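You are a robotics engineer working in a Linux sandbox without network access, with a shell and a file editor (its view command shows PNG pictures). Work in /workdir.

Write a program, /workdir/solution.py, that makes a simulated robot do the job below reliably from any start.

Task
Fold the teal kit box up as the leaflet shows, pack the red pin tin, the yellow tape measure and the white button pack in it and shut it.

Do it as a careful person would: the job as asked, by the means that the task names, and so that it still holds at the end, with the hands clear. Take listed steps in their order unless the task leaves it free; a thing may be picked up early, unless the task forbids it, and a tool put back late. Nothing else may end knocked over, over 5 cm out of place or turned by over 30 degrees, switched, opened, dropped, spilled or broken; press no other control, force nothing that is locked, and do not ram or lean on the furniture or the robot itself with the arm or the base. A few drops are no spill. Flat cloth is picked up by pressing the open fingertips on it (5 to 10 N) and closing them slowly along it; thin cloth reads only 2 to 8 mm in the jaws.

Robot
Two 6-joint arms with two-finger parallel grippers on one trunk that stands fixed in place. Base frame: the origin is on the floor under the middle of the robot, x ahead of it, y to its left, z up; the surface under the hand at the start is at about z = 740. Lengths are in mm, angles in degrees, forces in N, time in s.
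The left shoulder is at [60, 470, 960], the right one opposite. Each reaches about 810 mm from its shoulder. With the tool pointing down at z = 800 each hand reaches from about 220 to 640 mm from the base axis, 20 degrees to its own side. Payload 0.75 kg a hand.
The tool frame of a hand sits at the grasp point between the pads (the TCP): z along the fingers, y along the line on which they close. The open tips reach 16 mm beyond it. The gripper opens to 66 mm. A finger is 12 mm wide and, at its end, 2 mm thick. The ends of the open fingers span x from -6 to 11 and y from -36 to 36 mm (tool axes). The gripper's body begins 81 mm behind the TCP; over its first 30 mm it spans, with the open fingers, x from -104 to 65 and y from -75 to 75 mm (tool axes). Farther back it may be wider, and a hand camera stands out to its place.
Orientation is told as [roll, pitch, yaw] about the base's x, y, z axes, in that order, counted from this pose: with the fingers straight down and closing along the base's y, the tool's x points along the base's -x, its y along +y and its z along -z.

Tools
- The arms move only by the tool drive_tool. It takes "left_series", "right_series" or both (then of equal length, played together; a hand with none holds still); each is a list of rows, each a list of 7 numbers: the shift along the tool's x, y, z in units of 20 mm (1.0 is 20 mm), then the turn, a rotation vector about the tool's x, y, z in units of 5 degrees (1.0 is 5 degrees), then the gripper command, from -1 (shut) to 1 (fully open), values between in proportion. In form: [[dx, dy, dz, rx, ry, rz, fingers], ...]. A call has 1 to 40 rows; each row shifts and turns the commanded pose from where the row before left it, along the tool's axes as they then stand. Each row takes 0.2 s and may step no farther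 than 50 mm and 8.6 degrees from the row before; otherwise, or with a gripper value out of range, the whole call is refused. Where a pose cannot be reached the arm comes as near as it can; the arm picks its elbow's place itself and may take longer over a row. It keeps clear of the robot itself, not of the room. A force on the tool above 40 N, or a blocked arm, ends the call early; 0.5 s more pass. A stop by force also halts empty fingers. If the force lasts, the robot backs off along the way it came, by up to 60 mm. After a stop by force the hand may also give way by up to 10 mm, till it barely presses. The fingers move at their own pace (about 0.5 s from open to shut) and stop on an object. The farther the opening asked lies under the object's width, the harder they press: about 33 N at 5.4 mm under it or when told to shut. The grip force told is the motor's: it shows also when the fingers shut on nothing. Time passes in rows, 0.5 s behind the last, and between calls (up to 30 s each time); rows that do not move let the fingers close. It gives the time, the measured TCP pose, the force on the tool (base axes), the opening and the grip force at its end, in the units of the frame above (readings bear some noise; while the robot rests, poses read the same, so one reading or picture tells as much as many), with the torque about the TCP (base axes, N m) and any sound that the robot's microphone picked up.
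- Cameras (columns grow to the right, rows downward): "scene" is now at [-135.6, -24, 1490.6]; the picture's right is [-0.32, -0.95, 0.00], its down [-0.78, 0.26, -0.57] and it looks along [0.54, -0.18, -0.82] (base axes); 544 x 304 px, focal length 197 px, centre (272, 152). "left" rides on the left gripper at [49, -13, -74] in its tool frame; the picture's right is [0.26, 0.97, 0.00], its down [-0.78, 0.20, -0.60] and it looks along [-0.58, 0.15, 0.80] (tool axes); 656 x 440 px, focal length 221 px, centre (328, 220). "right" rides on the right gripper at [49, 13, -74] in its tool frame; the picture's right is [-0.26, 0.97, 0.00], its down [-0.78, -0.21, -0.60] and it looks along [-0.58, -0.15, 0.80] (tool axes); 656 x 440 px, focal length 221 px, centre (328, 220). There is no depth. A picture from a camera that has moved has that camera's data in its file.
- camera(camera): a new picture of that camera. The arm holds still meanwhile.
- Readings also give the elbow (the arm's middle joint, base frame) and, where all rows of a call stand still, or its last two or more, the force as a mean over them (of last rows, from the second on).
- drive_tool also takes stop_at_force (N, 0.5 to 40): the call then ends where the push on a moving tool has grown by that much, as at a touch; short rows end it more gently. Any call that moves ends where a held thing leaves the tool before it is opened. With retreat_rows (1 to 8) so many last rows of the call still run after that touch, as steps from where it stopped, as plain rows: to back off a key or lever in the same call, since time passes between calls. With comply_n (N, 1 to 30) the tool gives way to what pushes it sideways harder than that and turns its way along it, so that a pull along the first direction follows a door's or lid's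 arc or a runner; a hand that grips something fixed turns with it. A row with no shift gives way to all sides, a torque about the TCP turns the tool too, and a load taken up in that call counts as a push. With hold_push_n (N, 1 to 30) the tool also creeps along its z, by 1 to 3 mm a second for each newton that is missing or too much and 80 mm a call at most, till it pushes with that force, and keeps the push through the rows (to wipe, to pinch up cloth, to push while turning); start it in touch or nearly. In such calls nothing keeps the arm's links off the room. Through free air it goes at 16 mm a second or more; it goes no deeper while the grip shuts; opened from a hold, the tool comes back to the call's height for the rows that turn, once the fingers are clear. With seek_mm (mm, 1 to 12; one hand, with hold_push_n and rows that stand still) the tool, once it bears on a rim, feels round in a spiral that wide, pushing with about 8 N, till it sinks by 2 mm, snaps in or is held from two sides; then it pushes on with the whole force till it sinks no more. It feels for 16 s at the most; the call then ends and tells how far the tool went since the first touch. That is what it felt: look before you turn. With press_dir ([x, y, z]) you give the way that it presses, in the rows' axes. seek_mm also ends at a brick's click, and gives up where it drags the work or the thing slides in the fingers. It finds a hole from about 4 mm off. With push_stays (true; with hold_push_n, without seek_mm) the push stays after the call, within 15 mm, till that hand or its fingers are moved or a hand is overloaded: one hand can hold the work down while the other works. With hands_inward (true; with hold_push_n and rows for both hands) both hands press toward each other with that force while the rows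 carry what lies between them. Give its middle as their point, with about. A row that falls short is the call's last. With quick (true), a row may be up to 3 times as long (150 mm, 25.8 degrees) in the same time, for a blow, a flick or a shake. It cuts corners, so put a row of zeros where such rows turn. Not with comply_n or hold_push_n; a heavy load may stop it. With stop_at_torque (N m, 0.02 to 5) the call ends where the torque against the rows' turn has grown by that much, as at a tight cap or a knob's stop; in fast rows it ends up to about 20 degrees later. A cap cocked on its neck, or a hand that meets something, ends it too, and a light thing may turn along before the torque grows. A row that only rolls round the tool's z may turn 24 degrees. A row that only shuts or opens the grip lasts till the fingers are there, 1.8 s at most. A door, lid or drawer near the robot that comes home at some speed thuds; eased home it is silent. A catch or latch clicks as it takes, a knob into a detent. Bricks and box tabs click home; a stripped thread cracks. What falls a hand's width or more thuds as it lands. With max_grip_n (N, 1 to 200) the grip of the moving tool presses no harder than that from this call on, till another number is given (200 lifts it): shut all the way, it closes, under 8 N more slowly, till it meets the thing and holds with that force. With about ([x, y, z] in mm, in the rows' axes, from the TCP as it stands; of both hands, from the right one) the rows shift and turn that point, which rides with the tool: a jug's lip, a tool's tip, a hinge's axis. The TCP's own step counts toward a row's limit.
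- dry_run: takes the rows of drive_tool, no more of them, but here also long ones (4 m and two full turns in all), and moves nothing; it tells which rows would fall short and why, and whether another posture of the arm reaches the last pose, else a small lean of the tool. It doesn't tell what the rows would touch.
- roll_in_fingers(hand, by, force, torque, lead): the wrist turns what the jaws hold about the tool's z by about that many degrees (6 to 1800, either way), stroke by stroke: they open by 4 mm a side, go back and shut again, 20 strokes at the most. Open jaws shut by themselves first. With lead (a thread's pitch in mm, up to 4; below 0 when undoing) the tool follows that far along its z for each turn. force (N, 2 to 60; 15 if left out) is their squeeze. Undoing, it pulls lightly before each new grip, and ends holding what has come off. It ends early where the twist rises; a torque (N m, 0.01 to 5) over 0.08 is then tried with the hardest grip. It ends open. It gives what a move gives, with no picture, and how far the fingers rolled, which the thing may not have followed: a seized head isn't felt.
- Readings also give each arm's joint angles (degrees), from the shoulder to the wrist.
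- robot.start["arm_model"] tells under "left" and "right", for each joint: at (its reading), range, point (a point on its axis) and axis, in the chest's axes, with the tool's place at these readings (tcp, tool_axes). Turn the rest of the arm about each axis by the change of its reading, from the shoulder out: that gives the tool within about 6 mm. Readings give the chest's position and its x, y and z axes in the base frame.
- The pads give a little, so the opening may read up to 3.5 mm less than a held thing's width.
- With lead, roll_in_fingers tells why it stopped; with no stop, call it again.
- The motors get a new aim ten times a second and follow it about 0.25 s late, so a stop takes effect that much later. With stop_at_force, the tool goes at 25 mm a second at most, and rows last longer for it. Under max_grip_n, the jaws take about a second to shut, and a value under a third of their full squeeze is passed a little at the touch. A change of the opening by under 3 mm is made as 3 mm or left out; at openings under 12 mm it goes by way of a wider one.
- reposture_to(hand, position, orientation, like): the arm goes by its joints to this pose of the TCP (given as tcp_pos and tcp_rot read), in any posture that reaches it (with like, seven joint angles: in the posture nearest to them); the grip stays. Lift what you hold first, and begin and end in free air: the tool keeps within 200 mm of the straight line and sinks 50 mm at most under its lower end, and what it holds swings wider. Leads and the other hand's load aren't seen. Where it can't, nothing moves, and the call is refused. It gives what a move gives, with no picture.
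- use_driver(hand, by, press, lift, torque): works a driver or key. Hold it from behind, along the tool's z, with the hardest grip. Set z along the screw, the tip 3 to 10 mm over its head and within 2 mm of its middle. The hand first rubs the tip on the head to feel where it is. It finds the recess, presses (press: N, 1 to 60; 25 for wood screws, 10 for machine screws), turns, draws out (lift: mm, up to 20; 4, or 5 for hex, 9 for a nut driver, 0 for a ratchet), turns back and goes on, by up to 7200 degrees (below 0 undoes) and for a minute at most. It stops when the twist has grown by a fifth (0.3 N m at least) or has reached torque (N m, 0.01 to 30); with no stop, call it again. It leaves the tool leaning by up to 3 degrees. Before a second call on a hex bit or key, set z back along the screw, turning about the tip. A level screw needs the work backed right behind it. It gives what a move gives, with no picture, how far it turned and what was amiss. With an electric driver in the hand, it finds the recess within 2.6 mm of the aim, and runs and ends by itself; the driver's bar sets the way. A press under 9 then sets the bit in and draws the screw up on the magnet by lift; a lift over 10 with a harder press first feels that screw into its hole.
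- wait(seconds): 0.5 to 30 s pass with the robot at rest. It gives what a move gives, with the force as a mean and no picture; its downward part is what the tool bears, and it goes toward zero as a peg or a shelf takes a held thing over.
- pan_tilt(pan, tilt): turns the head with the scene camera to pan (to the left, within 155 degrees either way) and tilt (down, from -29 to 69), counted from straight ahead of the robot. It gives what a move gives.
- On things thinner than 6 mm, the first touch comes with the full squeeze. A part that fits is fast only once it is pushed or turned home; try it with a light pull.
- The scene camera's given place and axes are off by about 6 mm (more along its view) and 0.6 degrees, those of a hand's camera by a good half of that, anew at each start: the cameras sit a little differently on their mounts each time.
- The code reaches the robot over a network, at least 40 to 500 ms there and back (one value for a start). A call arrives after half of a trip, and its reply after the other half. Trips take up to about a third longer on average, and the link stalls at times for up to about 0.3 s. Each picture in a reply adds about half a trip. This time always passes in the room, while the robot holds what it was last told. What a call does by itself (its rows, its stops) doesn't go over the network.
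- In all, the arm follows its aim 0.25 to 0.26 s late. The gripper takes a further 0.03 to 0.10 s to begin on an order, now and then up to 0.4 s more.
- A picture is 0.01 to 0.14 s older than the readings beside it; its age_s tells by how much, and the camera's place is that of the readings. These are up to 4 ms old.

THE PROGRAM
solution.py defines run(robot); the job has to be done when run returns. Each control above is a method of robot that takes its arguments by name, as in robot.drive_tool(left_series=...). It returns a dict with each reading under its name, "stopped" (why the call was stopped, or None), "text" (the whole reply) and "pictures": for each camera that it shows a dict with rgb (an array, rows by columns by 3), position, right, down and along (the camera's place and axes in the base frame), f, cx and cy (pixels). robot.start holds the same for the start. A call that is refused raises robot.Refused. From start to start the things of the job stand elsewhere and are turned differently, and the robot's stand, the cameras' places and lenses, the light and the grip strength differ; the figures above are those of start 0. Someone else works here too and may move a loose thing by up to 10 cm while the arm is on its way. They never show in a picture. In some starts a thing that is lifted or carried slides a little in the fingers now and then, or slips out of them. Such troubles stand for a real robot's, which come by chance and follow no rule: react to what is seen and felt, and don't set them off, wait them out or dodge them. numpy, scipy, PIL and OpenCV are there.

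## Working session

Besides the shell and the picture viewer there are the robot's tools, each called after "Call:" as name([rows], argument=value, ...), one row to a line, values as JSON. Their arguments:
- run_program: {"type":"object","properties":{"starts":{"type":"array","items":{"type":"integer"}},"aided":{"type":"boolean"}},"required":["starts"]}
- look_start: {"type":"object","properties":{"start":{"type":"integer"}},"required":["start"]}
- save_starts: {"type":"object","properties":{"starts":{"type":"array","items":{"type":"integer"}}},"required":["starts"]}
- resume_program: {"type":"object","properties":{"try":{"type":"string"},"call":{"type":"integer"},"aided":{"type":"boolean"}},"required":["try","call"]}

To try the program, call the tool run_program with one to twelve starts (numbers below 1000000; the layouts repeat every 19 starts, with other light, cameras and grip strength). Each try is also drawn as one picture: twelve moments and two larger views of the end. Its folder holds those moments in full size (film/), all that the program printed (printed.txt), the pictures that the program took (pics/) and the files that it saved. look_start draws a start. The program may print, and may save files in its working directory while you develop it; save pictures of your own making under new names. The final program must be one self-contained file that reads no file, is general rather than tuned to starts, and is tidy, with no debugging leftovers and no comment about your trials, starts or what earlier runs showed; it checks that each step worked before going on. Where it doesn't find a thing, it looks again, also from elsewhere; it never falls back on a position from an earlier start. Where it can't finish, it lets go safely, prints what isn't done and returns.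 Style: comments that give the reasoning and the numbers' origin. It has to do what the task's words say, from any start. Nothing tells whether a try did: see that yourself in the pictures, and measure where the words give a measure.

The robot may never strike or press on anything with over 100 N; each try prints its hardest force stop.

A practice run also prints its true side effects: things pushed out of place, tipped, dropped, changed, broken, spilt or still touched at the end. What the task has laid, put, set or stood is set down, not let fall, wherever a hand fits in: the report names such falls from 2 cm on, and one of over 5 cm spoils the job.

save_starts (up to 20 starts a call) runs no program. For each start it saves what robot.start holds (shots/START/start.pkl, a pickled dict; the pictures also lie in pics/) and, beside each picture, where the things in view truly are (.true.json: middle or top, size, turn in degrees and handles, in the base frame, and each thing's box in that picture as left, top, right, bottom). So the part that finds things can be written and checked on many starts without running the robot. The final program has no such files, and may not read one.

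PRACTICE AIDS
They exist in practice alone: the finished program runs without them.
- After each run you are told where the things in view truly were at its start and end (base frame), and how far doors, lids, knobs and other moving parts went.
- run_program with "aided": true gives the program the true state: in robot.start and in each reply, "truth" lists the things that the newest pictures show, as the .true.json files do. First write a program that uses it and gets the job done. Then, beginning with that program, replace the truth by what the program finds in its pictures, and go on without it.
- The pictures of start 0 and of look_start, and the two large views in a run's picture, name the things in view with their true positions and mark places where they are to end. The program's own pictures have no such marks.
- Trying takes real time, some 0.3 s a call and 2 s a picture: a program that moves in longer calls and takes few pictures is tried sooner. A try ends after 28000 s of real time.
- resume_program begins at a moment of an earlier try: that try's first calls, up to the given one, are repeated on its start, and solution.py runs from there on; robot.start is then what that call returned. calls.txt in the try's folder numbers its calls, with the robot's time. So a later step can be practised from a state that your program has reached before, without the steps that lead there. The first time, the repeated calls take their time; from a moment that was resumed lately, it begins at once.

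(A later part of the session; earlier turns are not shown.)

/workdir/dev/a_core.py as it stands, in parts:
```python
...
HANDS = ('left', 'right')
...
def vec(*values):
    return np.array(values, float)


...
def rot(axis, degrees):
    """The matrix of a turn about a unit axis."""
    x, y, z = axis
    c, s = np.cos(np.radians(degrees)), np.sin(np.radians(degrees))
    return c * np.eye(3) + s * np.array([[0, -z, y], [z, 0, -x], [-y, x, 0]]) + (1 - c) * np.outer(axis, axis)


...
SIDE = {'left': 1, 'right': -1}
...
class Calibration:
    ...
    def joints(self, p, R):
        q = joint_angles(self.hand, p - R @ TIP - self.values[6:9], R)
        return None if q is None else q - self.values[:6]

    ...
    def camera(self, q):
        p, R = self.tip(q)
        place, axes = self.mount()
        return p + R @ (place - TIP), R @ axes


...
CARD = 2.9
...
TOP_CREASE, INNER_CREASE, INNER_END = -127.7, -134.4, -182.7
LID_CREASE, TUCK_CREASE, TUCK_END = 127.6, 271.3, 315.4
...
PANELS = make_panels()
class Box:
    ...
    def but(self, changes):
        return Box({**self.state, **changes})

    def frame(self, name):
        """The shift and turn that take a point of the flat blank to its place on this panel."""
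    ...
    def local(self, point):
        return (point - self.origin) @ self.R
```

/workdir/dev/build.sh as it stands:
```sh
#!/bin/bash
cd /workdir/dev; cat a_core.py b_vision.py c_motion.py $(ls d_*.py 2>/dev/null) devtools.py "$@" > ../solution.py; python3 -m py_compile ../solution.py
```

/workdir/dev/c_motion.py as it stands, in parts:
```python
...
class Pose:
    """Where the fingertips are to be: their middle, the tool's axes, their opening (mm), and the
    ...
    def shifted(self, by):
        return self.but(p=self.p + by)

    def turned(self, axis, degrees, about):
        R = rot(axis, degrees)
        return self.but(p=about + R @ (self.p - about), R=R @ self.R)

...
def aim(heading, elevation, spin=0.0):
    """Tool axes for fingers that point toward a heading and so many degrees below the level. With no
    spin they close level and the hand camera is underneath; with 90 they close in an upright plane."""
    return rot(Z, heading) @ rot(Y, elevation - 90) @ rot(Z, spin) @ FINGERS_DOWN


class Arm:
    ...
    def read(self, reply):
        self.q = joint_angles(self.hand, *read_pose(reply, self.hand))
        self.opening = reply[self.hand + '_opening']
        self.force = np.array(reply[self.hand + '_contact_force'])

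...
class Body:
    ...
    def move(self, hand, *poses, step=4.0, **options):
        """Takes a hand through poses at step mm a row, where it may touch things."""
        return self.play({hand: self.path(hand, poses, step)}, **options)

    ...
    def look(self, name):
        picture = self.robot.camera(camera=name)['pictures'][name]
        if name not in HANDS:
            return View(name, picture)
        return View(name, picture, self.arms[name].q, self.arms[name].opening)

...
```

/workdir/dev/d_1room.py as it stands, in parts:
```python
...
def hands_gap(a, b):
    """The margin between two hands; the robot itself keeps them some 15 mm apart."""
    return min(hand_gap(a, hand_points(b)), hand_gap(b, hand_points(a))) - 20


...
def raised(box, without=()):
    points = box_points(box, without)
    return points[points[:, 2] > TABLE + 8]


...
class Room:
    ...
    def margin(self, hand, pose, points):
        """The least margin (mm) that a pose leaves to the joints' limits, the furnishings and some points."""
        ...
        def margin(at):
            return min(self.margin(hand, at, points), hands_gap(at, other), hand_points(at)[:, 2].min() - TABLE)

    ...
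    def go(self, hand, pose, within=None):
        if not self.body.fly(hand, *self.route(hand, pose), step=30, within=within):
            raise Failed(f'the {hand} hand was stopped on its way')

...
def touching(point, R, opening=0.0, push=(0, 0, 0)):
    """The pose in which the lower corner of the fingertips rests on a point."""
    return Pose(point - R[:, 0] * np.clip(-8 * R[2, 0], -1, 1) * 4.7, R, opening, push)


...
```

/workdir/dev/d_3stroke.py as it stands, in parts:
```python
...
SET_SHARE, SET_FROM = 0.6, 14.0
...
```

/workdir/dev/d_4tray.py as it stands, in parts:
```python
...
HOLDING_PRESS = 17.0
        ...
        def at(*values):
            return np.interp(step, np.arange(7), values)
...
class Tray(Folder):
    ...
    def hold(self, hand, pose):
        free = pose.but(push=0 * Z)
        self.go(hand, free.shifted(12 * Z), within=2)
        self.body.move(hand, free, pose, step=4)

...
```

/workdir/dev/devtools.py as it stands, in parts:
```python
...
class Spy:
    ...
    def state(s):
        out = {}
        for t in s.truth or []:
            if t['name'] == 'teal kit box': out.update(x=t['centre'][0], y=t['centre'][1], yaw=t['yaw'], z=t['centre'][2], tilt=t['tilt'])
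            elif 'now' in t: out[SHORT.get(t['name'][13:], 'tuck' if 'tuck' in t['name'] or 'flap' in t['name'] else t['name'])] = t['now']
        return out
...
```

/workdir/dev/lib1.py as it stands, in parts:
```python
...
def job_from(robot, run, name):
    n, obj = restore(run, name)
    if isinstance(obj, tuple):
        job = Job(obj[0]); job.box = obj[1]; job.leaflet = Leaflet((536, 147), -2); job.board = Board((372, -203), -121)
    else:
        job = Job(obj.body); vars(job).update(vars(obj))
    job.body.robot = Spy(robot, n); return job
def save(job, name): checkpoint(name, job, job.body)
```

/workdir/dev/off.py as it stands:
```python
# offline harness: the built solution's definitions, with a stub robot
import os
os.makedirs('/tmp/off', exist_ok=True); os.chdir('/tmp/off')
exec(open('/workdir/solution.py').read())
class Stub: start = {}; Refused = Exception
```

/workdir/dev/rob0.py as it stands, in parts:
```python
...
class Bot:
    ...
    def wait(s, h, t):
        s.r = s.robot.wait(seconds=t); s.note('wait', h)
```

View /workdir/v/m.png

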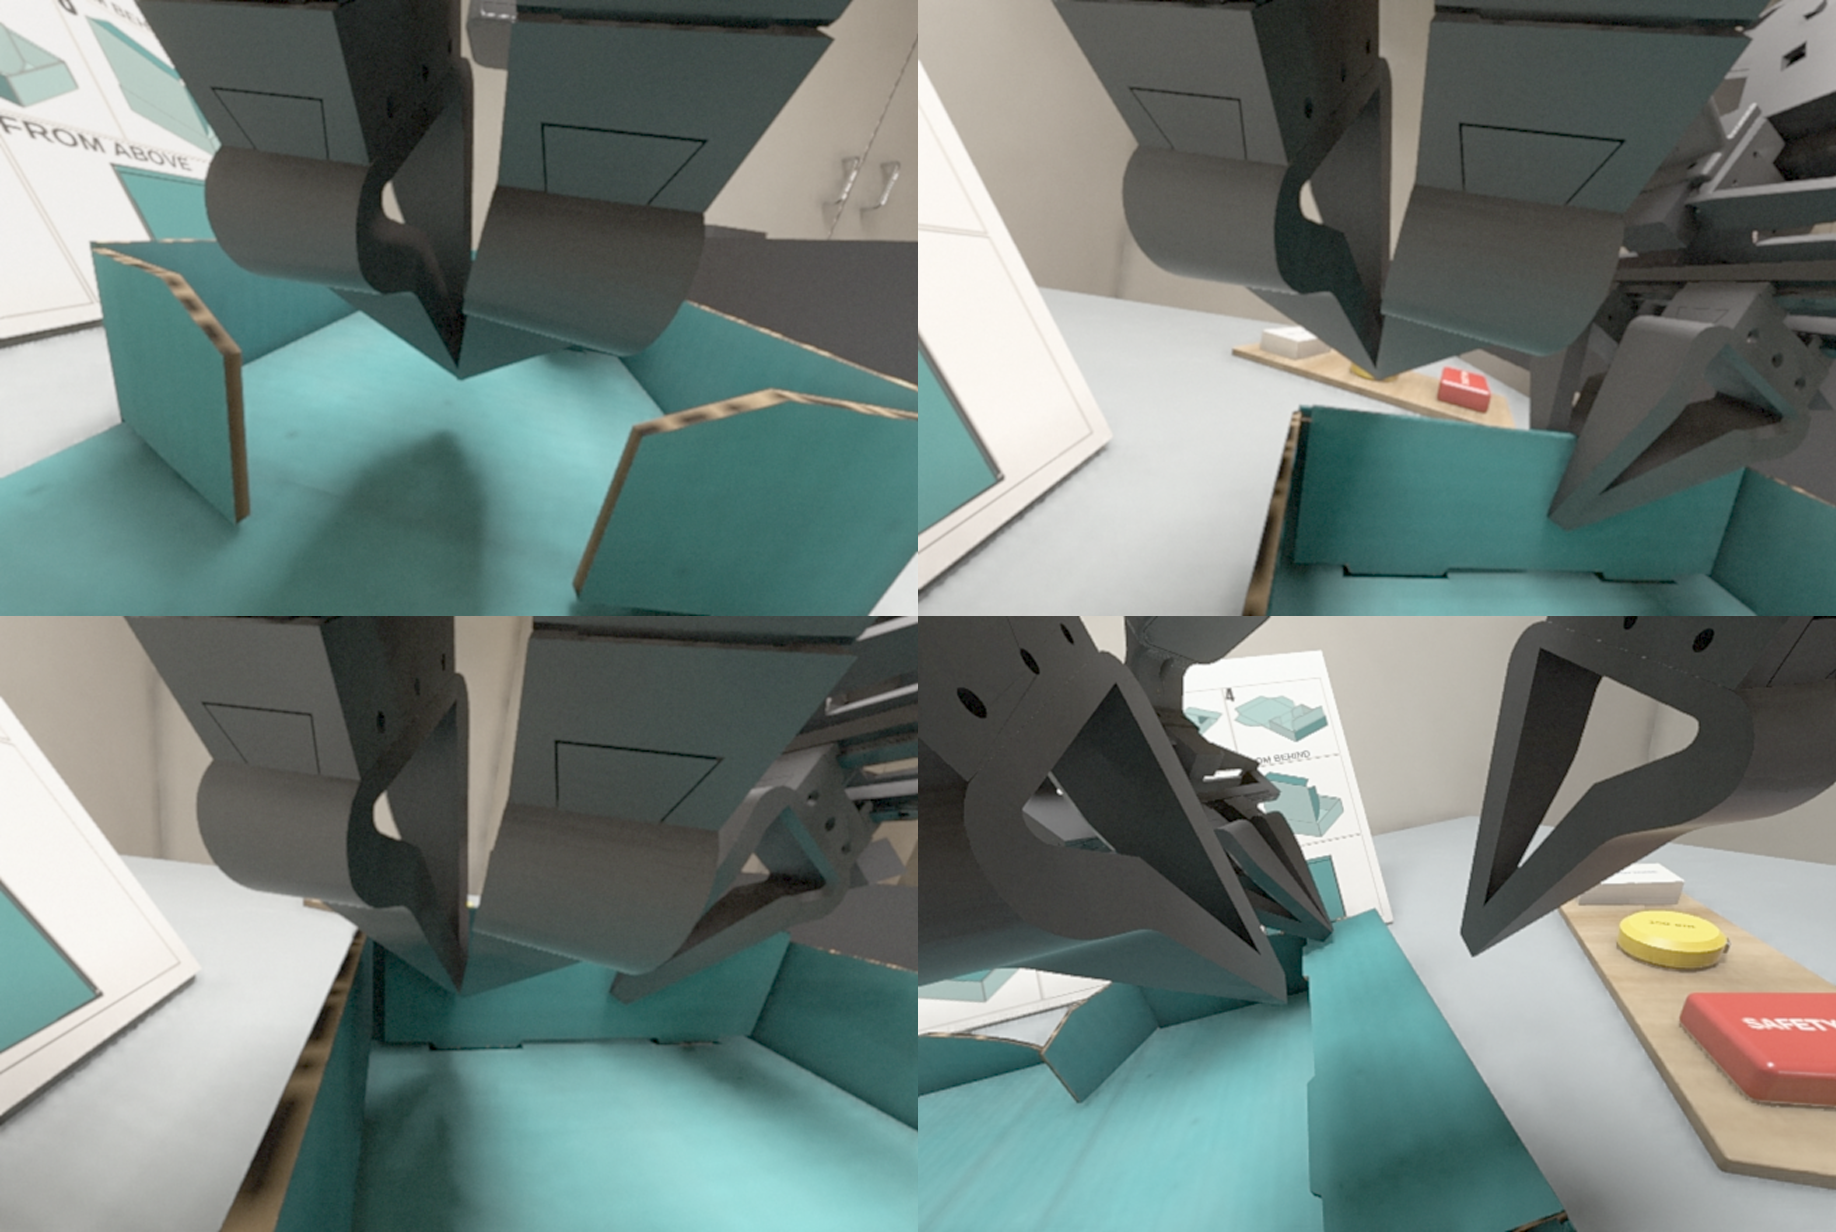

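```bash
cd /workdir/dev
cat > r.py <<'EOF'
DRY = False
class Job(Tray):
    def holder(self, hand, u, v, el=50, spin=0):
        return touching(self.box.at(u, v, CARD), aim(self.box['yaw'] - 90 * SIDE[hand], el, spin), 0, -HOLDING_PRESS * Z)
    def tell(self, hand, tag, miss=None):
        p = self.arms[hand].pose; st = self.body.robot.state()
        log(self.body.robot.n, hand[0], tag, 'tip', self.box.local(p.p), 'o', round(p.opening), 'miss', miss, 'F', self.arms[hand].force @ self.box.R, '|',
            *[f'{k[:2] if " " not in k else "e"}={st.get(k)}' for k in self.show])
    show = ('y', 'z', 'front', 'top', 'inner', 'far', 'near', 'far front ear', 'near front ear')
    def servo(self, hand, poses, offset, gain=0.7, limit=(12, 22, 10), tag='', step=5, **options):
        for pose in poses:
            if DRY: log(tag, round(self.margin(hand, pose, raised(self.box, ['front', 'top', 'inner', 'back', 'lid', 'tuck', 'far wing', 'near wing']))), round(hands_gap(pose, self.arms[HANDS[hand == 'left']].goal))); self.arms[hand].goal = pose; continue
            self.body.move(hand, pose.shifted(self.box.R @ offset), step=step, **options)
            miss = (pose.p - self.arms[hand].pose.p) @ self.box.R; self.tell(hand, tag, miss)
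            if miss[2] < -16 and tag == 'roll': break
            offset = np.clip(offset + gain * miss, -np.array(limit), limit)
        return offset
    def two_tips(self, u, L, U, push):
        box = self.box; d = vec(*U) - L
        R = aim(box['yaw'] + 90, 90 - np.degrees(np.arctan2(d[1], d[0])), -90)
        return Pose(box.at(u, *(vec(*U) + L) / 2), R, np.linalg.norm(d), box.R @ vec(0, *push))
    def on_ridge(self, u, push, z=56.0):
        R = aim(self.box['yaw'] + 90, 33, -90); down = R[:, 1] * -np.sign(R[2, 1])
        return Pose(self.box.at(u, -71, z) + 16 * R[:, 2] - 9 * down, R, 0, self.box.R @ vec(0, *push))
    def fly(self, hand, *poses, **kw):
        if DRY: return self.servo(hand, poses, np.zeros(3), tag='fly')
        return self.body.fly(hand, *poses, **kw)
    def roll(self):
        body, box, V, u = self.body, self.box, self.box.R[:, 1], 45
        edge = box.local(box.at(0, INNER_END, 0, 'inner'))[1:]; U0 = vec(edge[0] + 1, max(edge[1] - 7, 10))
        keys = [(U0 - (20, 6), U0 - (12, -1), (0, 0)), (U0 - (8, 7), U0, (2, 0)), ((-182, 22), (-162, 41), (2, 1)), ((-160, 40), (-130, 67), (2, 1)), ((-127, 49), (-91, 81), (3, -1)), ((-108, 48), (-72, 81), (3, -3)),
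                ((-97, 45), (-61, 78), (3, -5)), ((-91, 42), (-54, 73), (2, -7)), ((-89, 41), (-52, 67), (2, -9)), ((-88, 38), (-51, 60), (2, -11)), ((-86, 34), (-50, 51), (2, -11)), ((-83, 29), (-50, 42), (3, -9)), ((-80, 26), (-52, 35), (4, -6)), ((-79, 25), (-54, 33), (4, -4))]
        poses = [self.two_tips(u if i > 1 else 0, *k) for i, k in enumerate(keys)]; poses = [self.two_tips(u * min(i / 3, 1) * 0 + 18, *k) for i, k in enumerate(keys)]; hold = self.holder('left', 0, 45)
        if not DRY: self.go('right', poses[0].shifted(30 * Z)); self.hold('left', hold); body.fly('right', poses[0], step=10, within=2)
        else: self.arms['left'].goal = hold
        body.heard = ''
        off = self.servo('right', poses[1:], np.zeros(3), gain=0.7, tag='roll', max_grip_n=25)
        if not DRY:
            st = body.robot.state(); self.box = box = box.but({k: st[k] for k in ('x', 'y', 'yaw')})
        stop = lambda v, up, push: touching(box.at(-35, v + 7.7, CARD + up), aim(box['yaw'] - 90, 55), 0, box.R @ vec(0, *push))
        self.servo('left', [hold.but(push=0 * Z).shifted(10 * Z)], np.zeros(3), tag='up')
        self.fly('left', stop(-30, 8, (0, 0)), step=12, within=2)
        offl = self.servo('left', [stop(-47, 4, (-3, 0)), stop(-48, 0, (-3, -15))], np.zeros(3), limit=(5, 5, 0), tag='stop')
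        now = poses[-1] if DRY else self.arms['right'].pose
        wide = now.but(opening=46).shifted(-4 * V)
        self.servo('right', [wide, wide.shifted(42 * Z)], np.zeros(3), gain=0, tag='release', step=8)
        self.fly('right', self.on_ridge(45, (0, 0)).shifted(25 * Z), self.on_ridge(45, (0, 0)).shifted(8 * Z), step=20, within=2)
        if not DRY: body.look('right')
        off = self.servo('right', [self.on_ridge(45, (0, -f)) for f in (8, 18, 27)], np.zeros(3), limit=(8, 8, 0), tag='press', max_grip_n=200)
        for v, f in ((-52, 6), (-58, 8), (-64, 9), (-68.4, 10), (-68.4, 14), (-68.4, 18)):
            if 'click' in body.heard: break
            offl = self.servo('left', [stop(v, 4, (-f, -2))], offl, limit=(8, 12, 5), tag='close')
            if f >= 9: off = self.servo('right', [self.on_ridge(45, (f - 8, -27))], off, limit=(8, 8, 0), tag='back')
        if 'click' not in body.heard and not DRY:
            body.look('left')
            for f in (31, 35):
                off = self.servo('right', [self.on_ridge(45, (6, -f))], off, limit=(8, 8, 0), tag='harder')
                if 'click' in body.heard: break
        self.servo('left', [stop(-58, 10, (0, 0))], np.zeros(3), tag='off')
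        self.servo('right', [self.on_ridge(45, (0, -10))], np.zeros(3), tag='ease')
        self.fly('left', stop(-30, 90, (0, 0)))
        if not DRY: self.observe('left')
    def lift_lid(self, most=75):
        box, body = self.box, self.body; self.show = ('y', 'z', 'back', 'lid', 'tuck', 'far wing', 'near wing', 'far back ear', 'near back ear', 'top', 'inner')
        def grip(a, opening, f=0):
            bent = box.but(dict(back=a)); turn = rot(box.R @ PANELS['back'].axis, a)
            return Pose(bent.at(0, TUCK_END - 18, CARD / 2, 'tuck'), turn @ aim(box['yaw'], 90), opening, turn @ Z * f)
        if not DRY: self.go('left', grip(0, 26).shifted(35 * Z), within=2)
        self.fly('left', grip(0, 26), step=10)
        self.servo('left', [grip(0, 0), grip(0, 0)], np.zeros(3), gain=0, tag='grip', max_grip_n=20)
        off = self.servo('left', [grip(a, 0, 2) for a in np.arange(15, most + 1, 15)], np.zeros(3), gain=0.5, tag='lift', step=10)
        rest = SET_SHARE * (most - SET_FROM) + 2
        self.servo('left', [grip(a, 0) for a in (most - 18, rest)] + [grip(rest, 30)], np.zeros(3), gain=0, tag='down', step=12)
        self.fly('left', grip(rest, 30).shifted(-45 * grip(rest, 30).R[:, 2]))
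        if DRY: self.box = box.but(dict(back=rest))
        else: self.observe('left')
    def shut(self):
        box, body, V = self.box, self.body, self.box.R[:, 1]
        def push(a, f=2.5):
            lid = max(a - 90, box['lid']); bent = box.but(dict(back=a - lid, lid=lid)); R = aim(box['yaw'] - 90, np.interp(a, [45, 170], [30, 60]))
            n = bent.frame('lid')[1][:, 2]
            return Pose(bent.at(0, 250, 0, 'lid') - R[:, 0] * np.clip(8 * (n @ R[:, 0]), -1, 1) * 4.7, R, 0, n * f)
        a0 = box['back'] + box['lid']; first = push(a0 - 4, 0)
        if not DRY: self.go('left', first.shifted(50 * V), within=3)
        self.fly('left', first, step=10)
        off = self.servo('left', [push(a) for a in np.arange(140, a0, -14)[::-1]], np.zeros(3), gain=0.5, tag='over', step=12)
        ready = Pose(box.at(0, -100, 68), aim(box['yaw'] + 90, 33, -90), 0)
        self.servo('right', [self.on_ridge(45, (0, 0)).shifted(8 * Z)], np.zeros(3), tag='leave'); self.fly('right', ready.shifted(45 * box.R[:, 0]), ready, step=10, within=2)
        off = self.servo('left', [push(a) for a in (150, 157, 161)], off, gain=0.5, tag='near')
        if not DRY: body.look('right')
        self.servo('right', [ready.shifted(V * d).but(push=V * (d > 20) * 2) for d in (18, 28, 36, 38)], np.zeros(3), tag='tuck')
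        off = self.servo('left', [push(a, 4) for a in (165, 169)], off, gain=0.5, tag='in')
        self.servo('right', [ready], np.zeros(3), tag='away')
        off = self.servo('left', [push(175, 5), push(180, 6), push(180, 12), push(180, 20)], off, gain=0.5, limit=(8, 8, 3), tag='home')
        self.servo('left', [push(180, 5), push(180, 0).shifted(5 * Z), push(180, 0).shifted(25 * Z), push(180, 0).shifted(110 * Z)], np.zeros(3), gain=0, tag='off')
        if not DRY: self.observe('left', 'right')
def run(robot):
    job = job_from(robot, '027', 'ears')
    job.roll(); save(job, 'front')
    if job.box['inner'] + job.box['top'] < 170: return
    job.lift_lid(); save(job, 'lifted')
    job.shut(); save(job, 'shut')
EOF
./build.sh lib1.py r.py; cat > t5.py <<'EOF'
exec(open('/workdir/dev/off.py').read())
DRY = True; out = []
def log(*a): out.append(' '.join(map(str, a)))
job = job_from(Stub, '027', 'ears'); job.roll(); job.lift_lid(); job.shut(); print(' | '.join(out))
EOF
python3 t5.py
```

```text
roll -5 196 | roll 11 182 | roll 31 157 | roll 37 119 | roll 27 102 | roll 20 92 | roll 18 84 | roll 18 76 | roll 17 65 | roll 16 52 | roll 14 43 | roll 12 36 | roll 11 37 | up 14 40 | fly 2 -21 | stop 14 -21 | stop 12 -21 | release 14 -21 | release 25 -24 | fly 28 14 | fly 9 20 | press 1 18 | press 1 18 | press 1 18 | close 18 14 | close 19 11 | close 19 8 | back 1 8 | close 15 7 | back 1 7 | close 15 7 | back 1 7 | close 15 7 | back 1 7 | off 25 10 | ease 1 10 | fly 70 54 | fly 79 236 | grip 79 236 | grip 79 236 | lift 119 211 | lift 117 172 | lift 80 119 | lift 20 66 | lift -40 6 | down 32 76 | down 105 142 | down 105 142 | fly 82 128 | fly 61 258 | over 71 248 | over 99 227 | over 114 201 | over 112 170 | over 109 135 | over 107 106 | over 106 81 | over 104 53 | leave 9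 50 | fly 16 91 | fly 27 83 | near 93 61 | near 80 47 | near 73 40 | tuck 27 25 | tuck 27 18 | tuck 29 13 | tuck 30 12 | in 66 4 | in 60 -4 | away 27 29 | home 53 26 | home 48 26 | home 48 26 | home 48 26 | off 48 26 | off 50 25 | off 60 27 | off 113 72
```

```bash
cd /workdir/dev; python3 - <<'EOF'
s=open('r.py').read()
s=s.replace("box.R[:, 1], 45\n        edge = box.local(box.at(0, INNER_END, 0, 'inner'))","box.R[:, 1], 51\n        edge = box.local(box.at(0, INNER_END - 3, 0, 'inner'))")
s=s.replace("poses = [self.two_tips(u if i > 1 else 0, *k) for i, k in enumerate(keys)]; poses = [self.two_tips(u * min(i / 3, 1) * 0 + 18, *k) for i, k in enumerate(keys)]","poses = [self.two_tips(u, *k) for k in keys]")
s=s.replace("most=75","most=63").replace("np.arange(15, most + 1, 15)","np.linspace(0, most, 5)[1:]").replace("box.at(-35, v + 7.7","box.at(-40, v + 7.7")
open('r.py','w').write(s)
EOF
./build.sh lib1.py r.py; python3 t5.py
```

```text
roll -4 204 | roll 11 187 | roll 34 161 | roll 24 119 | roll 18 102 | roll 8 92 | roll 4 84 | roll 3 76 | roll 2 65 | roll 1 52 | roll 0 43 | roll -2 36 | roll -3 37 | up 14 40 | fly 2 10 | stop 13 -2 | stop 12 -6 | release 7 -4 | release 9 -13 | fly 28 14 | fly 9 20 | press 1 21 | press 1 21 | press 1 21 | close 17 18 | close 19 15 | close 18 13 | back 1 13 | close 14 12 | back 1 12 | close 14 12 | back 1 12 | close 14 12 | back 1 12 | off 23 14 | ease 1 14 | fly 67 57 | fly 79 236 | grip 79 236 | grip 79 236 | lift 119 209 | lift 117 167 | lift 71 111 | lift 8 56 | down 80 119 | down 117 167 | down 117 167 | fly 111 156 | fly 51 267 | over 71 248 | over 99 227 | over 114 201 | over 112 170 | over 109 135 | over 107 106 | over 106 81 | over 104 53 | leave 9 50 | fly 16 91 | fly 27 83 | near 93 61 | near 80 47 | near 73 40 | tuck 27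 25 | tuck 27 18 | tuck 29 13 | tuck 30 12 | in 66 4 | in 60 -4 | away 27 29 | home 53 26 | home 48 26 | home 48 26 | home 48 26 | off 48 26 | off 50 25 | off 60 27 | off 113 72
```

```bash
cd /workdir/dev; cat > t6.py <<'EOF'
exec(open('/workdir/dev/off.py').read())
DRY = True
job = job_from(Stub, '027', 'ears'); box = job.box.but({'far': 87, 'near': 87}); job.box = box
pts = raised(box, ['front', 'top', 'inner'])
for ur in (30, 40, 51):
    r = job.two_tips(ur, (-79, 25), (-54, 33), (4, -4)); w = r.but(opening=46).shifted(-4 * box.R[:, 1]); rs = [r, w, w.shifted(42 * Z - 12 * box.R[:, 1]), job.on_ridge(45, (0, 0))]
    best = []
    for u in (-60, -50, -40, -30, -20):
        for head in (-120, -105, -90, -75, -60):
            for el in (42, 48, 55, 62):
                for spin in (0, 20, 40, -20, -40, 90, -90, 180):
                    ps = [touching(box.at(u, v + 7.7, CARD), aim(box['yaw'] + head, el, spin), 0) for v in (-48, -68)]
                    best.append((round(min(min(hands_gap(ps[0], q) for q in rs), hands_gap(ps[1], rs[-1]), *(job.margin('left', p, pts) for p in ps))), u, head, el, spin))
    print(ur, round(job.margin('right', r, pts)), job.arms['right'].joints(r), sorted(best)[::-1][:10])
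EOF
python3 t6.py
```

```text
30 -3 [51.5 48.7 69.  13.8 47.8 46.4] [(5, -50, -90, 48, 0), (3, -20, -90, 48, -20), (1, -60, -105, 48, 0), (0, -50, -105, 48, 0), (-1, -50, -75, 55, -20), (-2, -40, -75, 55, -20), (-2, -40, -75, 48, -20), (-2, -50, -105, 42, 0), (-2, -60, -90, 48, 0), (-2, -60, -90, 48, -20)]
40 -3 [50.6 49.8 66.7 13.8 49.2 45.8] [(5, -40, -90, 48, 0), (5, -50, -90, 48, 0), (4, -20, -90, 48, -20), (2, -40, -75, 55, -20), (1, -40, -60, 55, -40), (1, -50, -105, 48, 0), (1, -60, -105, 48, 0), (0, -40, -105, 48, 0), (0, -40, -105, 42, 180), (0, -40, -105, 42, 0)]
51 -1 [49.7 51.2 63.9 13.9 50.7 45.1] [(5, -30, -90, 48, 0), (5, -40, -90, 48, 0), (5, -50, -90, 48, 0), (4, -20, -90, 48, -20), (3, -40, -75, 55, -20), (2, -30, -60, 55, -40), (2, -30, -75, 55, -20), (1, -30, -75, 48, 0), (1, -30, -105, 42, 0), (1, -40, -60, 55, -40)]
```

```bash
cd /workdir/dev; python3 - <<'EOF'
s=open('r.py').read()
s=s.replace("box.at(-40, v + 7.7, CARD + up), aim(box['yaw'] - 90, 55)","box.at(-36, v + 7.0, CARD + up), aim(box['yaw'] - 90, 48)").replace("wide.shifted(42 * Z)","wide.shifted(42 * Z - 10 * V)")
open('r.py','w').write(s)
EOF
./build.sh lib1.py r.py; python3 t5.py | cut -c1-500
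```

```text
roll -4 204 | roll 11 187 | roll 34 161 | roll 24 119 | roll 18 102 | roll 8 92 | roll 4 84 | roll 3 76 | roll 2 65 | roll 1 52 | roll 0 43 | roll -2 36 | roll -3 37 | up 14 40 | fly -6 13 | stop 6 9 | stop 6 5 | release 7 8 | release 16 3 | fly 28 32 | fly 9 34 | press 1 31 | press 1 31 | press 1 31 | close 10 28 | close 10 23 | close 10 18 | back 1 18 | close 10 15 | back 1 15 | close 10 15 | back 1 15 | close 10 15 | back 1 15 | off 16 22 | ease 1 22 | fly 61 54 | fly 79 236 | grip 79 236 | g
```

Call:
resume_program(try="027_start16", call=619, aided=true)

```text
start 16: the program ran to its end; ended at 1520 s after 52 calls; force stops 4, the hardest at 40 N; side effects: kit box inner is still touched; picture: runs/030_start16/film.png
truly, at the start (base frame, mm): teal kit box middle [385.0, 117.0, 741.0], turned -4.0 degrees; red pin tin middle [295.0, -157.0, 759.0], turned -118.0 degrees; teal kit box inside top [385.0, 119.0, 743.0], turned -4.0 degrees; yellow tape measure middle [372.0, -203.0, 758.0], turned -141.0 degrees; white button pack middle [449.0, -249.0, 759.0], turned -125.0 degrees; teal kit box left side middle [270.0, 126.0, 741.0], turned to 0.0 degrees (shut 90.0, open 0.0); teal kit box left front ear middle [263.0, 24.0, 741.0], turned to -0.0 degrees (shut 90.0, open 0.0); teal kit box left back ear middle [278.0, 227.0, 741.0], turned to 0.0 degrees (shut 90.0, open 0.0); teal kit box front wall middle [377.0, 15.0, 741.0], turned to -0.0 degrees (shut 90.0, open 0.0); notions board middle [372.0, -203.0, 744.0], turned -121.0 degrees; teal kit box inner wall middle [373.0, -42.0, 741.0], turned to -0.0 degrees (shut 90.0, open 0.0); teal kit box wall top middle [375.0, -14.0, 741.0], turned to -0.0 degrees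 (shut 90.0, open 0.0); teal kit box back wall middle [393.0, 219.0, 741.0], turned to -0.0 degrees (shut 90.0, open 0.0); teal kit box left lid wing middle [296.0, 327.0, 741.0], turned to 0.0 degrees (shut 90.0, open 0.0); teal kit box right side middle [499.0, 108.0, 741.0], turned to 0.0 degrees (shut 90.0, open 0.0); teal kit box lid middle [400.0, 316.0, 741.0], turned to 0.0 degrees (shut 90.0, open 0.0)
truly, at the end (base frame, mm): teal kit box middle [364.0, 64.0, 742.0], turned 2.0 degrees; red pin tin middle [295.0, -157.0, 759.0], turned -118.0 degrees; teal kit box inside top [364.0, 65.0, 743.0], turned 2.0 degrees; yellow tape measure middle [372.0, -202.0, 758.0], turned -141.0 degrees; white button pack middle [449.0, -249.0, 759.0], turned -125.0 degrees; teal kit box right front ear middle [427.0, -9.0, 768.0], turned to 88.1 degrees (shut 90.0, open 0.0); teal kit box inner wall middle [366.0, -1.0, 791.0], turned to 75.9 degrees (shut 90.0, open 0.0); teal kit box wall top middle [367.0, -27.0, 793.0], turned to 43.0 degrees (shut 90.0, open 0.0); teal kit box front wall middle [367.0, -21.0, 766.0], turned to 71.9 degrees (shut 90.0, open 0.0); teal kit box right side middle [454.0, 67.0, 767.0], turned to 88.6 degrees (shut 90.0, open 0.0); teal kit box left side middle [275.0, 61.0, 767.0], turned to 88.6 degrees (shut 90.0, open 0.0); teal kit box left front ear middle [306.0, -13.0, 768.0], turned to 88.1 degrees (shut 90.0, open 0.0); teal kit box right back ear middle [424.0, 148.0, 768.0], turned to 72.0 degrees (shut 90.0, open 0.0); teal kit box back wall middle [361.0, 166.0, 742.0], turned to -0.1 degrees (shut 90.0, open 0.0); teal kit box lid middle [358.0, 263.0, 742.0], turned to 0.0 degrees (shut 90.0, open 0.0); teal kit box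 left lid wing middle [273.0, 263.0, 761.0], turned to 90.5 degrees (shut 90.0, open 0.0)
truly, parts that move: teal kit box left side turns from 90 (shut) to 0 (open) degrees: 0 at the start, 0 to 89.9 on the way, 88.6 at the end; teal kit box left front ear turns from 90 (shut) to 0 (open) degrees: -0 at the start, -17.1 to 155.7 on the way, 88.1 at the end; teal kit box left back ear turns from 90 (shut) to 0 (open) degrees: 0 at the start, 0 to 127.9 on the way, 78.1 at the end; teal kit box front wall turns from 90 (shut) to 0 (open) degrees: -0 at the start, -0.3 to 91.4 on the way, 71.9 at the end; teal kit box inner wall turns from 90 (shut) to 0 (open) degrees: -0 at the start, -0 to 86.5 on the way, 75.9 at the end; teal kit box wall top turns from 90 (shut) to 0 (open) degrees: -0 at the start, -0 to 52.1 on the way, 43 at the end; teal kit box back wall turns from 90 (shut) to 0 (open) degrees: -0 at the start, -0.5 to 0.1 on the way, -0.1 at the end; teal kit box left lid wing turns from 90 (shut) to 0 (open) degrees: 0 at the start, 0 to 90.5 on the way, 90.5 at the end
```

```bash
cd /workdir/dev; ./lg "" 230
```

```text
/workdir/runs/030_start16
624 r roll tip [51.4 -188.4 9.1] o 11 miss [-0.4 2.4 -1.] F [-6.7 -9.7 6.5] | y=80.0 z=741.0 fr=-0.0 to=7.8 in=11.5 fa=73.6 ne=81.3 e=73.5 e=78.9
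625 r roll tip [55.4 -171.1 35.] o 27 miss [-4.4 -0.9 -3.5] F [0.3 -4.3 -1.7] | y=81.0 z=741.0 fr=4.1 to=24.2 in=28.3 fa=73.6 ne=81.3 e=73.5 e=78.9
626 r roll tip [54.4 -146.2 54.5] o 41 miss [-3.4 1.2 -1.] F [0.2 -2.6 -3.5] | y=81.0 z=741.0 fr=21.7 to=33.1 in=33.6 fa=73.6 ne=81.3 e=73.5 e=78.9
627 r roll tip [48.7 -106.9 64.4] o 47 miss [2.3 -2.1 0.6] F [-2.9 -6. 3.1] | y=81.0 z=741.0 fr=50.9 to=39.6 in=32.5 fa=73.6 ne=80.7 e=74.6 e=79.8
628 r roll tip [48.4 -90.4 62.3] o 50 miss [2.6 0.4 2.2] F [-3.2 -6.4 4.4] | y=81.0 z=741.0 fr=61.8 to=43.4 in=32.5 fa=73.6 ne=79.6 e=79.5 e=82.5
629 r roll tip [48.5 -79.7 56.8] o 50 miss [2.5 0.7 4.7] F [-2.4 -6.2 5.5] | y=81.0 z=741.0 fr=66.8 to=51.6 in=32.7 fa=73.6 ne=79.6 e=81.5 e=83.9
630 r roll tip [48.5 -71.7 55.6] o 48 miss [2.5 -0.8 1.9] F [-2.5 -4.2 6.2] | y=81.0 z=741.0 fr=73.0 to=52.0 in=33.4 fa=73.8 ne=79.6 e=91.2 e=85.5
631 r roll tip [48.4 -67.9 55.7] o 46 miss [2.6 -2.6 -1.7] F [-4.8 -3.3 9.5] | y=81.0 z=741.0 fr=76.6 to=52.1 in=34.1 fa=74.5 ne=79.6 e=96.9 e=86.4
632 r roll tip [48.8 -64.3 54.3] o 46 miss [2.2 -5.2 -5.3] F [-4. -3. 16.1] | y=81.0 z=741.0 fr=80.5 to=49.5 in=38.3 fa=75.7 ne=79.6 e=103.0 e=90.9
633 r roll tip [48.6 -60.1 51.4] o 43 miss [2.4 -7.9 -8.9] F [-3.4 -2. 17.8] | y=81.0 z=741.0 fr=86.3 to=45.6 in=44.6 fa=78.4 ne=80.5 e=112.0 e=98.3
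634 r roll tip [49.1 -59.1 46.9] o 40 miss [1.9 -7.4 -11.4] F [-5.9 -4.5 20.] | y=81.0 z=741.0 fr=89.2 to=46.8 in=50.3 fa=84.3 ne=83.0 e=116.4 e=100.5
635 r roll tip [49.2 -58.9 46.3] o 36 miss [1.8 -7.1 -15.8] F [-8.8 -9.7 20.9] | y=81.0 z=741.0 fr=91.4 to=42.5 in=57.8 fa=87.0 ne=84.0 e=119.4 e=103.1
636 r roll tip [49. -60.5 46.2] o 34 miss [2. -6. -17.2] F [1.4 6.5 11.3] | y=81.0 z=741.0 fr=90.3 to=37.6 in=65.8 fa=87.4 ne=84.0 e=116.8 e=92.4
637 l up tip [-2.7 41.5 14.3] o 0 miss [2.4 -1.1 1.6] F [0.8 -1. -4.] | y=82.0 z=742.0 fr=87.1 to=50.1 in=86.0 fa=86.0 ne=85.9 e=89.2 e=89.2
641 l stop tip [-38.4 -46.9 11.7] o 0 miss [2.4 3.4 -1.7] F [-3.5 6.3 2.4] | y=72.0 z=742.0 fr=86.9 to=49.3 in=86.4 fa=86.1 ne=86.1 e=89.2 e=89.2
642 l stop tip [-40.6 -45.8 5.8] o 0 miss [4.6 1.3 0.2] F [-3.9 4.8 18.8] | y=72.0 z=741.0 fr=86.9 to=49.3 in=86.5 fa=86.1 ne=86.1 e=89.2 e=89.2
643 r release tip [51.9 -74. 41.5] o 46 miss [-0.4 -3.4 -4.2] F [5.7 8.1 -0.9] | y=72.0 z=741.0 fr=82.9 to=41.8 in=72.4 fa=85.2 ne=86.1 e=88.6 e=88.7
644 r release tip [54.9 -88.3 79.2] o 46 miss [-3.6 0.9 0.1] F [5.5 7.3 -2.4] | y=72.0 z=741.0 fr=50.3 to=27.3 in=48.3 fa=83.4 ne=86.1 e=81.8 e=84.0
651 r press tip [44.8 -52.4 52.9] o 0 miss [0.2 -0.2 1.9] F [1.9 1.9 10.3] | y=72.0 z=741.0 fr=68.7 to=37.5 in=80.6 fa=88.2 ne=88.2 e=87.7 e=87.7
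652 r press tip [43.1 -54.9 51.7] o 0 miss [1.9 2.2 3.2] F [5.3 7.9 11.7] | y=71.0 z=741.0 fr=69.3 to=35.7 in=84.0 fa=89.0 ne=88.9 e=88.0 e=88.0
653 r press tip [43. -55.4 49.7] o 0 miss [2. 2.7 5.1] F [-2.9 1.9 33.5] | y=71.0 z=741.0 fr=69.7 to=35.2 in=85.8 fa=89.7 ne=89.7 e=88.3 e=88.3
654 l close tip [-37.7 -50.9 10.7] o 0 miss [1.7 2.4 -0.6] F [0.2 1.5 -3.4] | y=70.0 z=742.0 fr=69.8 to=35.7 in=85.5 fa=89.7 ne=89.7 e=88.4 e=88.4
655 l close tip [-38.2 -59.9 13.6] o 0 miss [2.2 5.4 -3.5] F [-3.3 4.2 3.6] | y=70.0 z=742.0 fr=69.8 to=36.0 in=85.2 fa=89.8 ne=89.7 e=88.4 e=88.4
656 l close tip [-36.7 -64.1 11.9] o 0 miss [0.7 3.6 -1.9] F [-2.8 5.1 3.4] | y=70.0 z=742.0 fr=69.9 to=36.3 in=84.9 fa=89.8 ne=89.8 e=88.4 e=88.4
657 r back tip [42.7 -55.4 49.4] o 0 miss [2.3 2.7 5.5] F [-9. -8.5 37.9] | y=70.0 z=741.0 fr=70.0 to=36.5 in=84.8 fa=89.8 ne=89.8 e=88.4 e=88.4
658 l close tip [-36.1 -64.7 11.] o 0 miss [0.1 -0.2 -1.] F [-3.4 7.9 3.4] | y=70.0 z=741.0 fr=70.1 to=37.2 in=84.0 fa=89.9 ne=89.9 e=88.4 e=88.4
 ! 659 ['stopped in row 1 (right hand): the force on the tool passed its limit at 40 N (the readings are from after the stop); the commanded pose is now the measured one']
659 r back tip [42.3 -54.5 50.5] o 0 miss [2.7 1.8 4.3] F [1.6 1.1 1.1] | y=70.0 z=742.0 fr=70.5 to=39.5 in=80.8 fa=89.4 ne=89.4 e=88.3 e=88.3
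660 l close tip [-35. -65.3 10.8] o 0 miss [-1. 0.4 -0.7] F [3.4 2.4 -0.4] | y=69.0 z=742.0 fr=70.5 to=39.6 in=80.8 fa=89.4 ne=89.4 e=88.3 e=88.3
661 r back tip [43. -54.3 48.8] o 0 miss [2. 1.6 6.] F [-5.6 -11.2 35.4] | y=69.0 z=741.0 fr=70.7 to=42.6 in=78.4 fa=89.7 ne=89.7 e=88.7 e=88.7
662 l close tip [-35.1 -65.3 10.5] o 0 miss [-0.9 0.4 -0.5] F [3.4 5.3 -2.5] | y=69.0 z=741.0 fr=70.7 to=43.4 in=77.6 fa=89.7 ne=89.7 e=88.4 e=88.5
 ! 663 ['stopped in row 1 (right hand): the force on the tool passed its limit at 40 N (the readings are from after the stop); the commanded pose is now the measured one']
663 r back tip [42.9 -52.6 49.7] o 0 miss [2.1 -0. 5.1] F [0.9 0.1 0.7] | y=69.0 z=742.0 fr=71.3 to=43.9 in=76.1 fa=89.2 ne=89.2 e=88.3 e=88.3
 ! 665 ['stopped in row 7 (right hand): the force on the tool passed its limit at 40 N (the readings are from after the stop); the commanded pose is now the measured one']
665 r harder tip [43.2 -51.9 49.7] o 0 miss [1.8 -0.7 5.2] F [0.4 0.6 1.] | y=69.0 z=742.0 fr=71.8 to=46.6 in=72.8 fa=89.0 ne=89.0 e=88.3 e=88.3
 ! 666 ['stopped in row 8 (right hand): the force on the tool passed its limit at 40 N (the readings are from after the stop); the commanded pose is now the measured one']
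666 r harder tip [43. -51.4 49.5] o 0 miss [2. -1.3 5.3] F [0.2 0.7 3.] | y=69.0 z=742.0 fr=72.5 to=48.7 in=70.5 fa=88.9 ne=88.9 e=88.3 e=88.3
667 l off tip [-22.7 -39.1 11.9] o 0 miss [-13.3 -15.3 4.1] F [3.3 -4.5 -5.3] | y=69.0 z=742.0 fr=72.7 to=47.5 in=71.3 fa=88.7 ne=88.7 e=88.2 e=88.2
668 r ease tip [42.7 -59.2 50.1] o 0 miss [2.3 6.5 4.7] F [4.8 4.3 4.9] | y=64.0 z=742.0 fr=72.0 to=43.0 in=75.9 fa=88.5 ne=88.5 e=88.1 e=88.1
 -> 671 x=364 y=64 yaw=2 far=88.6 FBE=72 FFE=88.1 front=71.9 inner=75.9 near=88.6 NFE=88.1 NW=90.5 top=43
CHECKPOINT front call 671
```

```bash
cd /workdir/dev
cp r.py r_030.py
cat > t6.py <<'EOF'
exec(open('/workdir/dev/off.py').read())
DRY = True
job = job_from(Stub, '027', 'pinched'); box = job.box.but(dict(x=366, y=83, front=90, top=61, inner=118, far=88, near=88)); job.box = box
pts = raised(box, ['front', 'top', 'inner', 'far front ear', 'near front ear']); p0 = job.arms['right'].pose
def back_on(point, heading, el, spin, reach=16):
    R = aim(heading, el, spin); down = R[:, 1] * -np.sign(R[2, 1])
    return Pose(point + reach * R[:, 2] - (2.3 + 0.42 * reach) * down, R, 0, -25 * Z)
for tilt in (-35, -28, -20, 0, 20):
  for lean in (0, 12):
    r = p0.turned(box.R[:, 1], tilt, p0.p).turned(box.R[:, 0], lean, p0.p)
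    best = []
    for u in (-70, -55, 55, 70):
        for head in (-120, -105, -90, -75, -60, -45):
            for el in (28, 35, 42):
                for spin in (90, -90):
                    p = back_on(box.at(u, -71, 56), box['yaw'] + head, el, spin)
                    g = hands_gap(p, r)
                    if g > -5: best.append((round(min(g, job.margin('left', p, pts))), round(g), u, head, el, spin))
    print(tilt, lean, round(job.margin('right', r, pts)), sorted(best)[::-1][:6])
EOF
python3 t6.py
```

```text
-35 0 10 [(4, 14, 70, -120, 35, -90), (4, 4, 70, -120, 42, -90), (3, 13, 70, -120, 35, 90), (3, 3, 70, -120, 42, 90), (1, 26, 70, -120, 28, -90), (0, 26, 70, -120, 28, 90)]
-35 12 12 [(9, 21, 70, -120, 42, 90), (9, 21, 70, -120, 42, -90), (9, 14, 55, -120, 42, 90), (9, 14, 55, -120, 42, -90), (9, 13, 70, -105, 42, 90), (9, 12, 70, -105, 42, -90)]
-28 0 18 [(1, 12, 70, -120, 28, -90), (0, 12, 70, -120, 28, 90), (-2, -2, 70, -120, 35, 90), (-2, -2, 70, -120, 35, -90), (-9, -5, 70, -90, 28, 90), (-10, 4, 55, -120, 28, 90)]
-28 12 20 [(9, 10, 70, -120, 42, 90), (9, 10, 70, -120, 42, -90), (5, 5, 70, -105, 42, 90), (5, 5, 70, -105, 42, -90), (4, 25, 70, -120, 35, -90), (3, 25, 70, -120, 35, 90)]
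-20 0 30 [(1, 2, 70, -120, 28, -90), (0, 2, 70, -120, 28, 90), (-12, -2, 70, -105, 28, 90), (-12, -2, 70, -105, 28, -90)]
-20 12 31 [(4, 13, 70, -120, 35, -90), (3, 13, 70, -120, 35, 90), (1, 27, 70, -120, 28, -90), (0, 27, 70, -120, 28, 90), (0, 0, 70, -120, 42, 90), (0, 0, 70, -120, 42, -90)]
0 0 33 []
0 12 56 [(1, 6, 70, -120, 28, -90), (0, 1, 70, -120, 28, 90), (-2, -2, 70, -105, 35, -90), (-10, -2, 55, -120, 28, -90), (-10, -5, 55, -120, 28, 90), (-12, 2, 70, -105, 28, -90)]
20 0 -20 [(-5, -1, -55, -45, 42, 90), (-7, 4, -55, -45, 35, 90), (-7, -2, -55, -60, 35, 90), (-10, 3, -55, -60, 28, 90), (-12, 0, -70, -75, 28, 90), (-12, -4, -55, -75, 28, 90)]
20 12 22 [(3, 3, -70, -75, 42, 90), (0, 4, -55, -60, 42, 90), (-1, -1, -55, -75, 42, 90), (-1, -1, -55, -90, 28, 90), (-2, 11, -70, -75, 35, 90), (-2, 5, -55, -75, 35, 90)]
```

```bash
cd /workdir/dev; cat e1.py; cat > ../solution.py <<'EOF'
import time
def run(robot):
    t = [time.time()]
    robot.wait(seconds=20); t.append(time.time())
    robot.drive_tool(left_series=[[0, 0, 0.02, 0, 0, 0, 1]] * 40); t.append(time.time())
    for i in range(5): robot.drive_tool(left_series=[[0, 0, -0.02, 0, 0, 0, 1]])
    t.append(time.time())
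    robot.camera(camera='left'); t.append(time.time())
    robot.camera(camera='scene'); t.append(time.time())
    open('log.txt', 'w').write(str(round(t[0] % 10000, 1)) + ' ' + str([round(b - a, 1) for a, b in zip(t, t[1:])]))
EOF
```

```text
def survey(body):
    start = body.robot.start
    views = [View(n, p) if n == 'scene' else View(n, p, body.arms[n].q, body.arms[n].opening) for n, p in start['pictures'].items()]
    _, box = search_blank(sum(card_map(v, v.given) * (1 if v.name == 'scene' else .3) for v in views), np.arange(-60, 61, 3))
    park = {h: Pose((300, 380 * SIDE[h], 980), aim(0, 90), 66) for h in HANDS}
    body.fly('right', park['right'])
    views = []
    for hand in HANDS:
        s = SIDE[hand]; x = box['x']; y = box['y'] + (60 if s > 0 else -30)
        for dx, dy, z, R in [(-20, 90, 900, aim(-90 * s, 90, 15 * s)), (-20, 20, 850, aim(-80 * s, 60, 90 * s)), (-40, 20, 870, aim(0, 105)), (10, 20, 850, aim(-60 * s, 55, -100 * s)), (-10, 60, 850, aim(-90 * s, 80))]:
            pose = Pose((max(x + dx, 290), y + dy * s, z), R, 66)
            if body.arms[hand].joints(pose, 4) is None: log('skip', hand, dx, dy); continue
            body.fly(hand, pose); say(body, hand); views.append(body.look(hand))
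        body.fly(hand, park[hand])
    views.append(body.look('scene'))
    cals, body.scene_error, box, res = calibrate(views, box)
    for h in HANDS: body.arms[h].cal = cals[h]; body.arms[h].goal = body.arms[h].pose; log(cals[h].values)
    log(box['x'], box['y'], box['yaw'], [(len(r), np.median(abs(r)).round(2).item()) for r in res])
    return box
def run(robot):
    body = Body(Spy(robot)); box = survey(body)
    checkpoint('survey', (body, box), body)
    for h, P, R in (('left', (330, 480, 740), aim(0, 90)), ('right', (260, -50, 743), aim(70, 55))):
        a = body.arms[h]; P = vec(*P); pose = Pose(P + 15 * Z, R, 0)
        body.fly(h, pose.shifted(60 * Z), pose, within=1); say(body, h)
        for z in (8, 4, 2, 1, 0, -1, -2): body.fly(h, pose.but(p=P + z * Z)) if z > 1 else body.move(h, pose.but(p=P + z * Z)); say(body, h)
        if h == 'left':
            pose = pose.but(p=P, push=(0, 0, -15)); body.move(h, pose); say(body, h)
            for d in (3 * Y, 6 * Y, 0 * Y, -3 * Y, -6 * Y, 0 * Y, 4 * X, 8 * X, -4 * X, -8 * X):
                body.move(h, pose.but(push=pose.push + d / 3)); say(body, h, d); log('   dq', (joint_angles(h, *a.command) - a.q - a.lag[:, 0]).round(2).tolist(), a.give(a.q, a.goal.push).round(2).tolist())
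        body.move(h, Pose(P + 60 * Z, R, 0)); log(a.lag.T.round(2).tolist())
```

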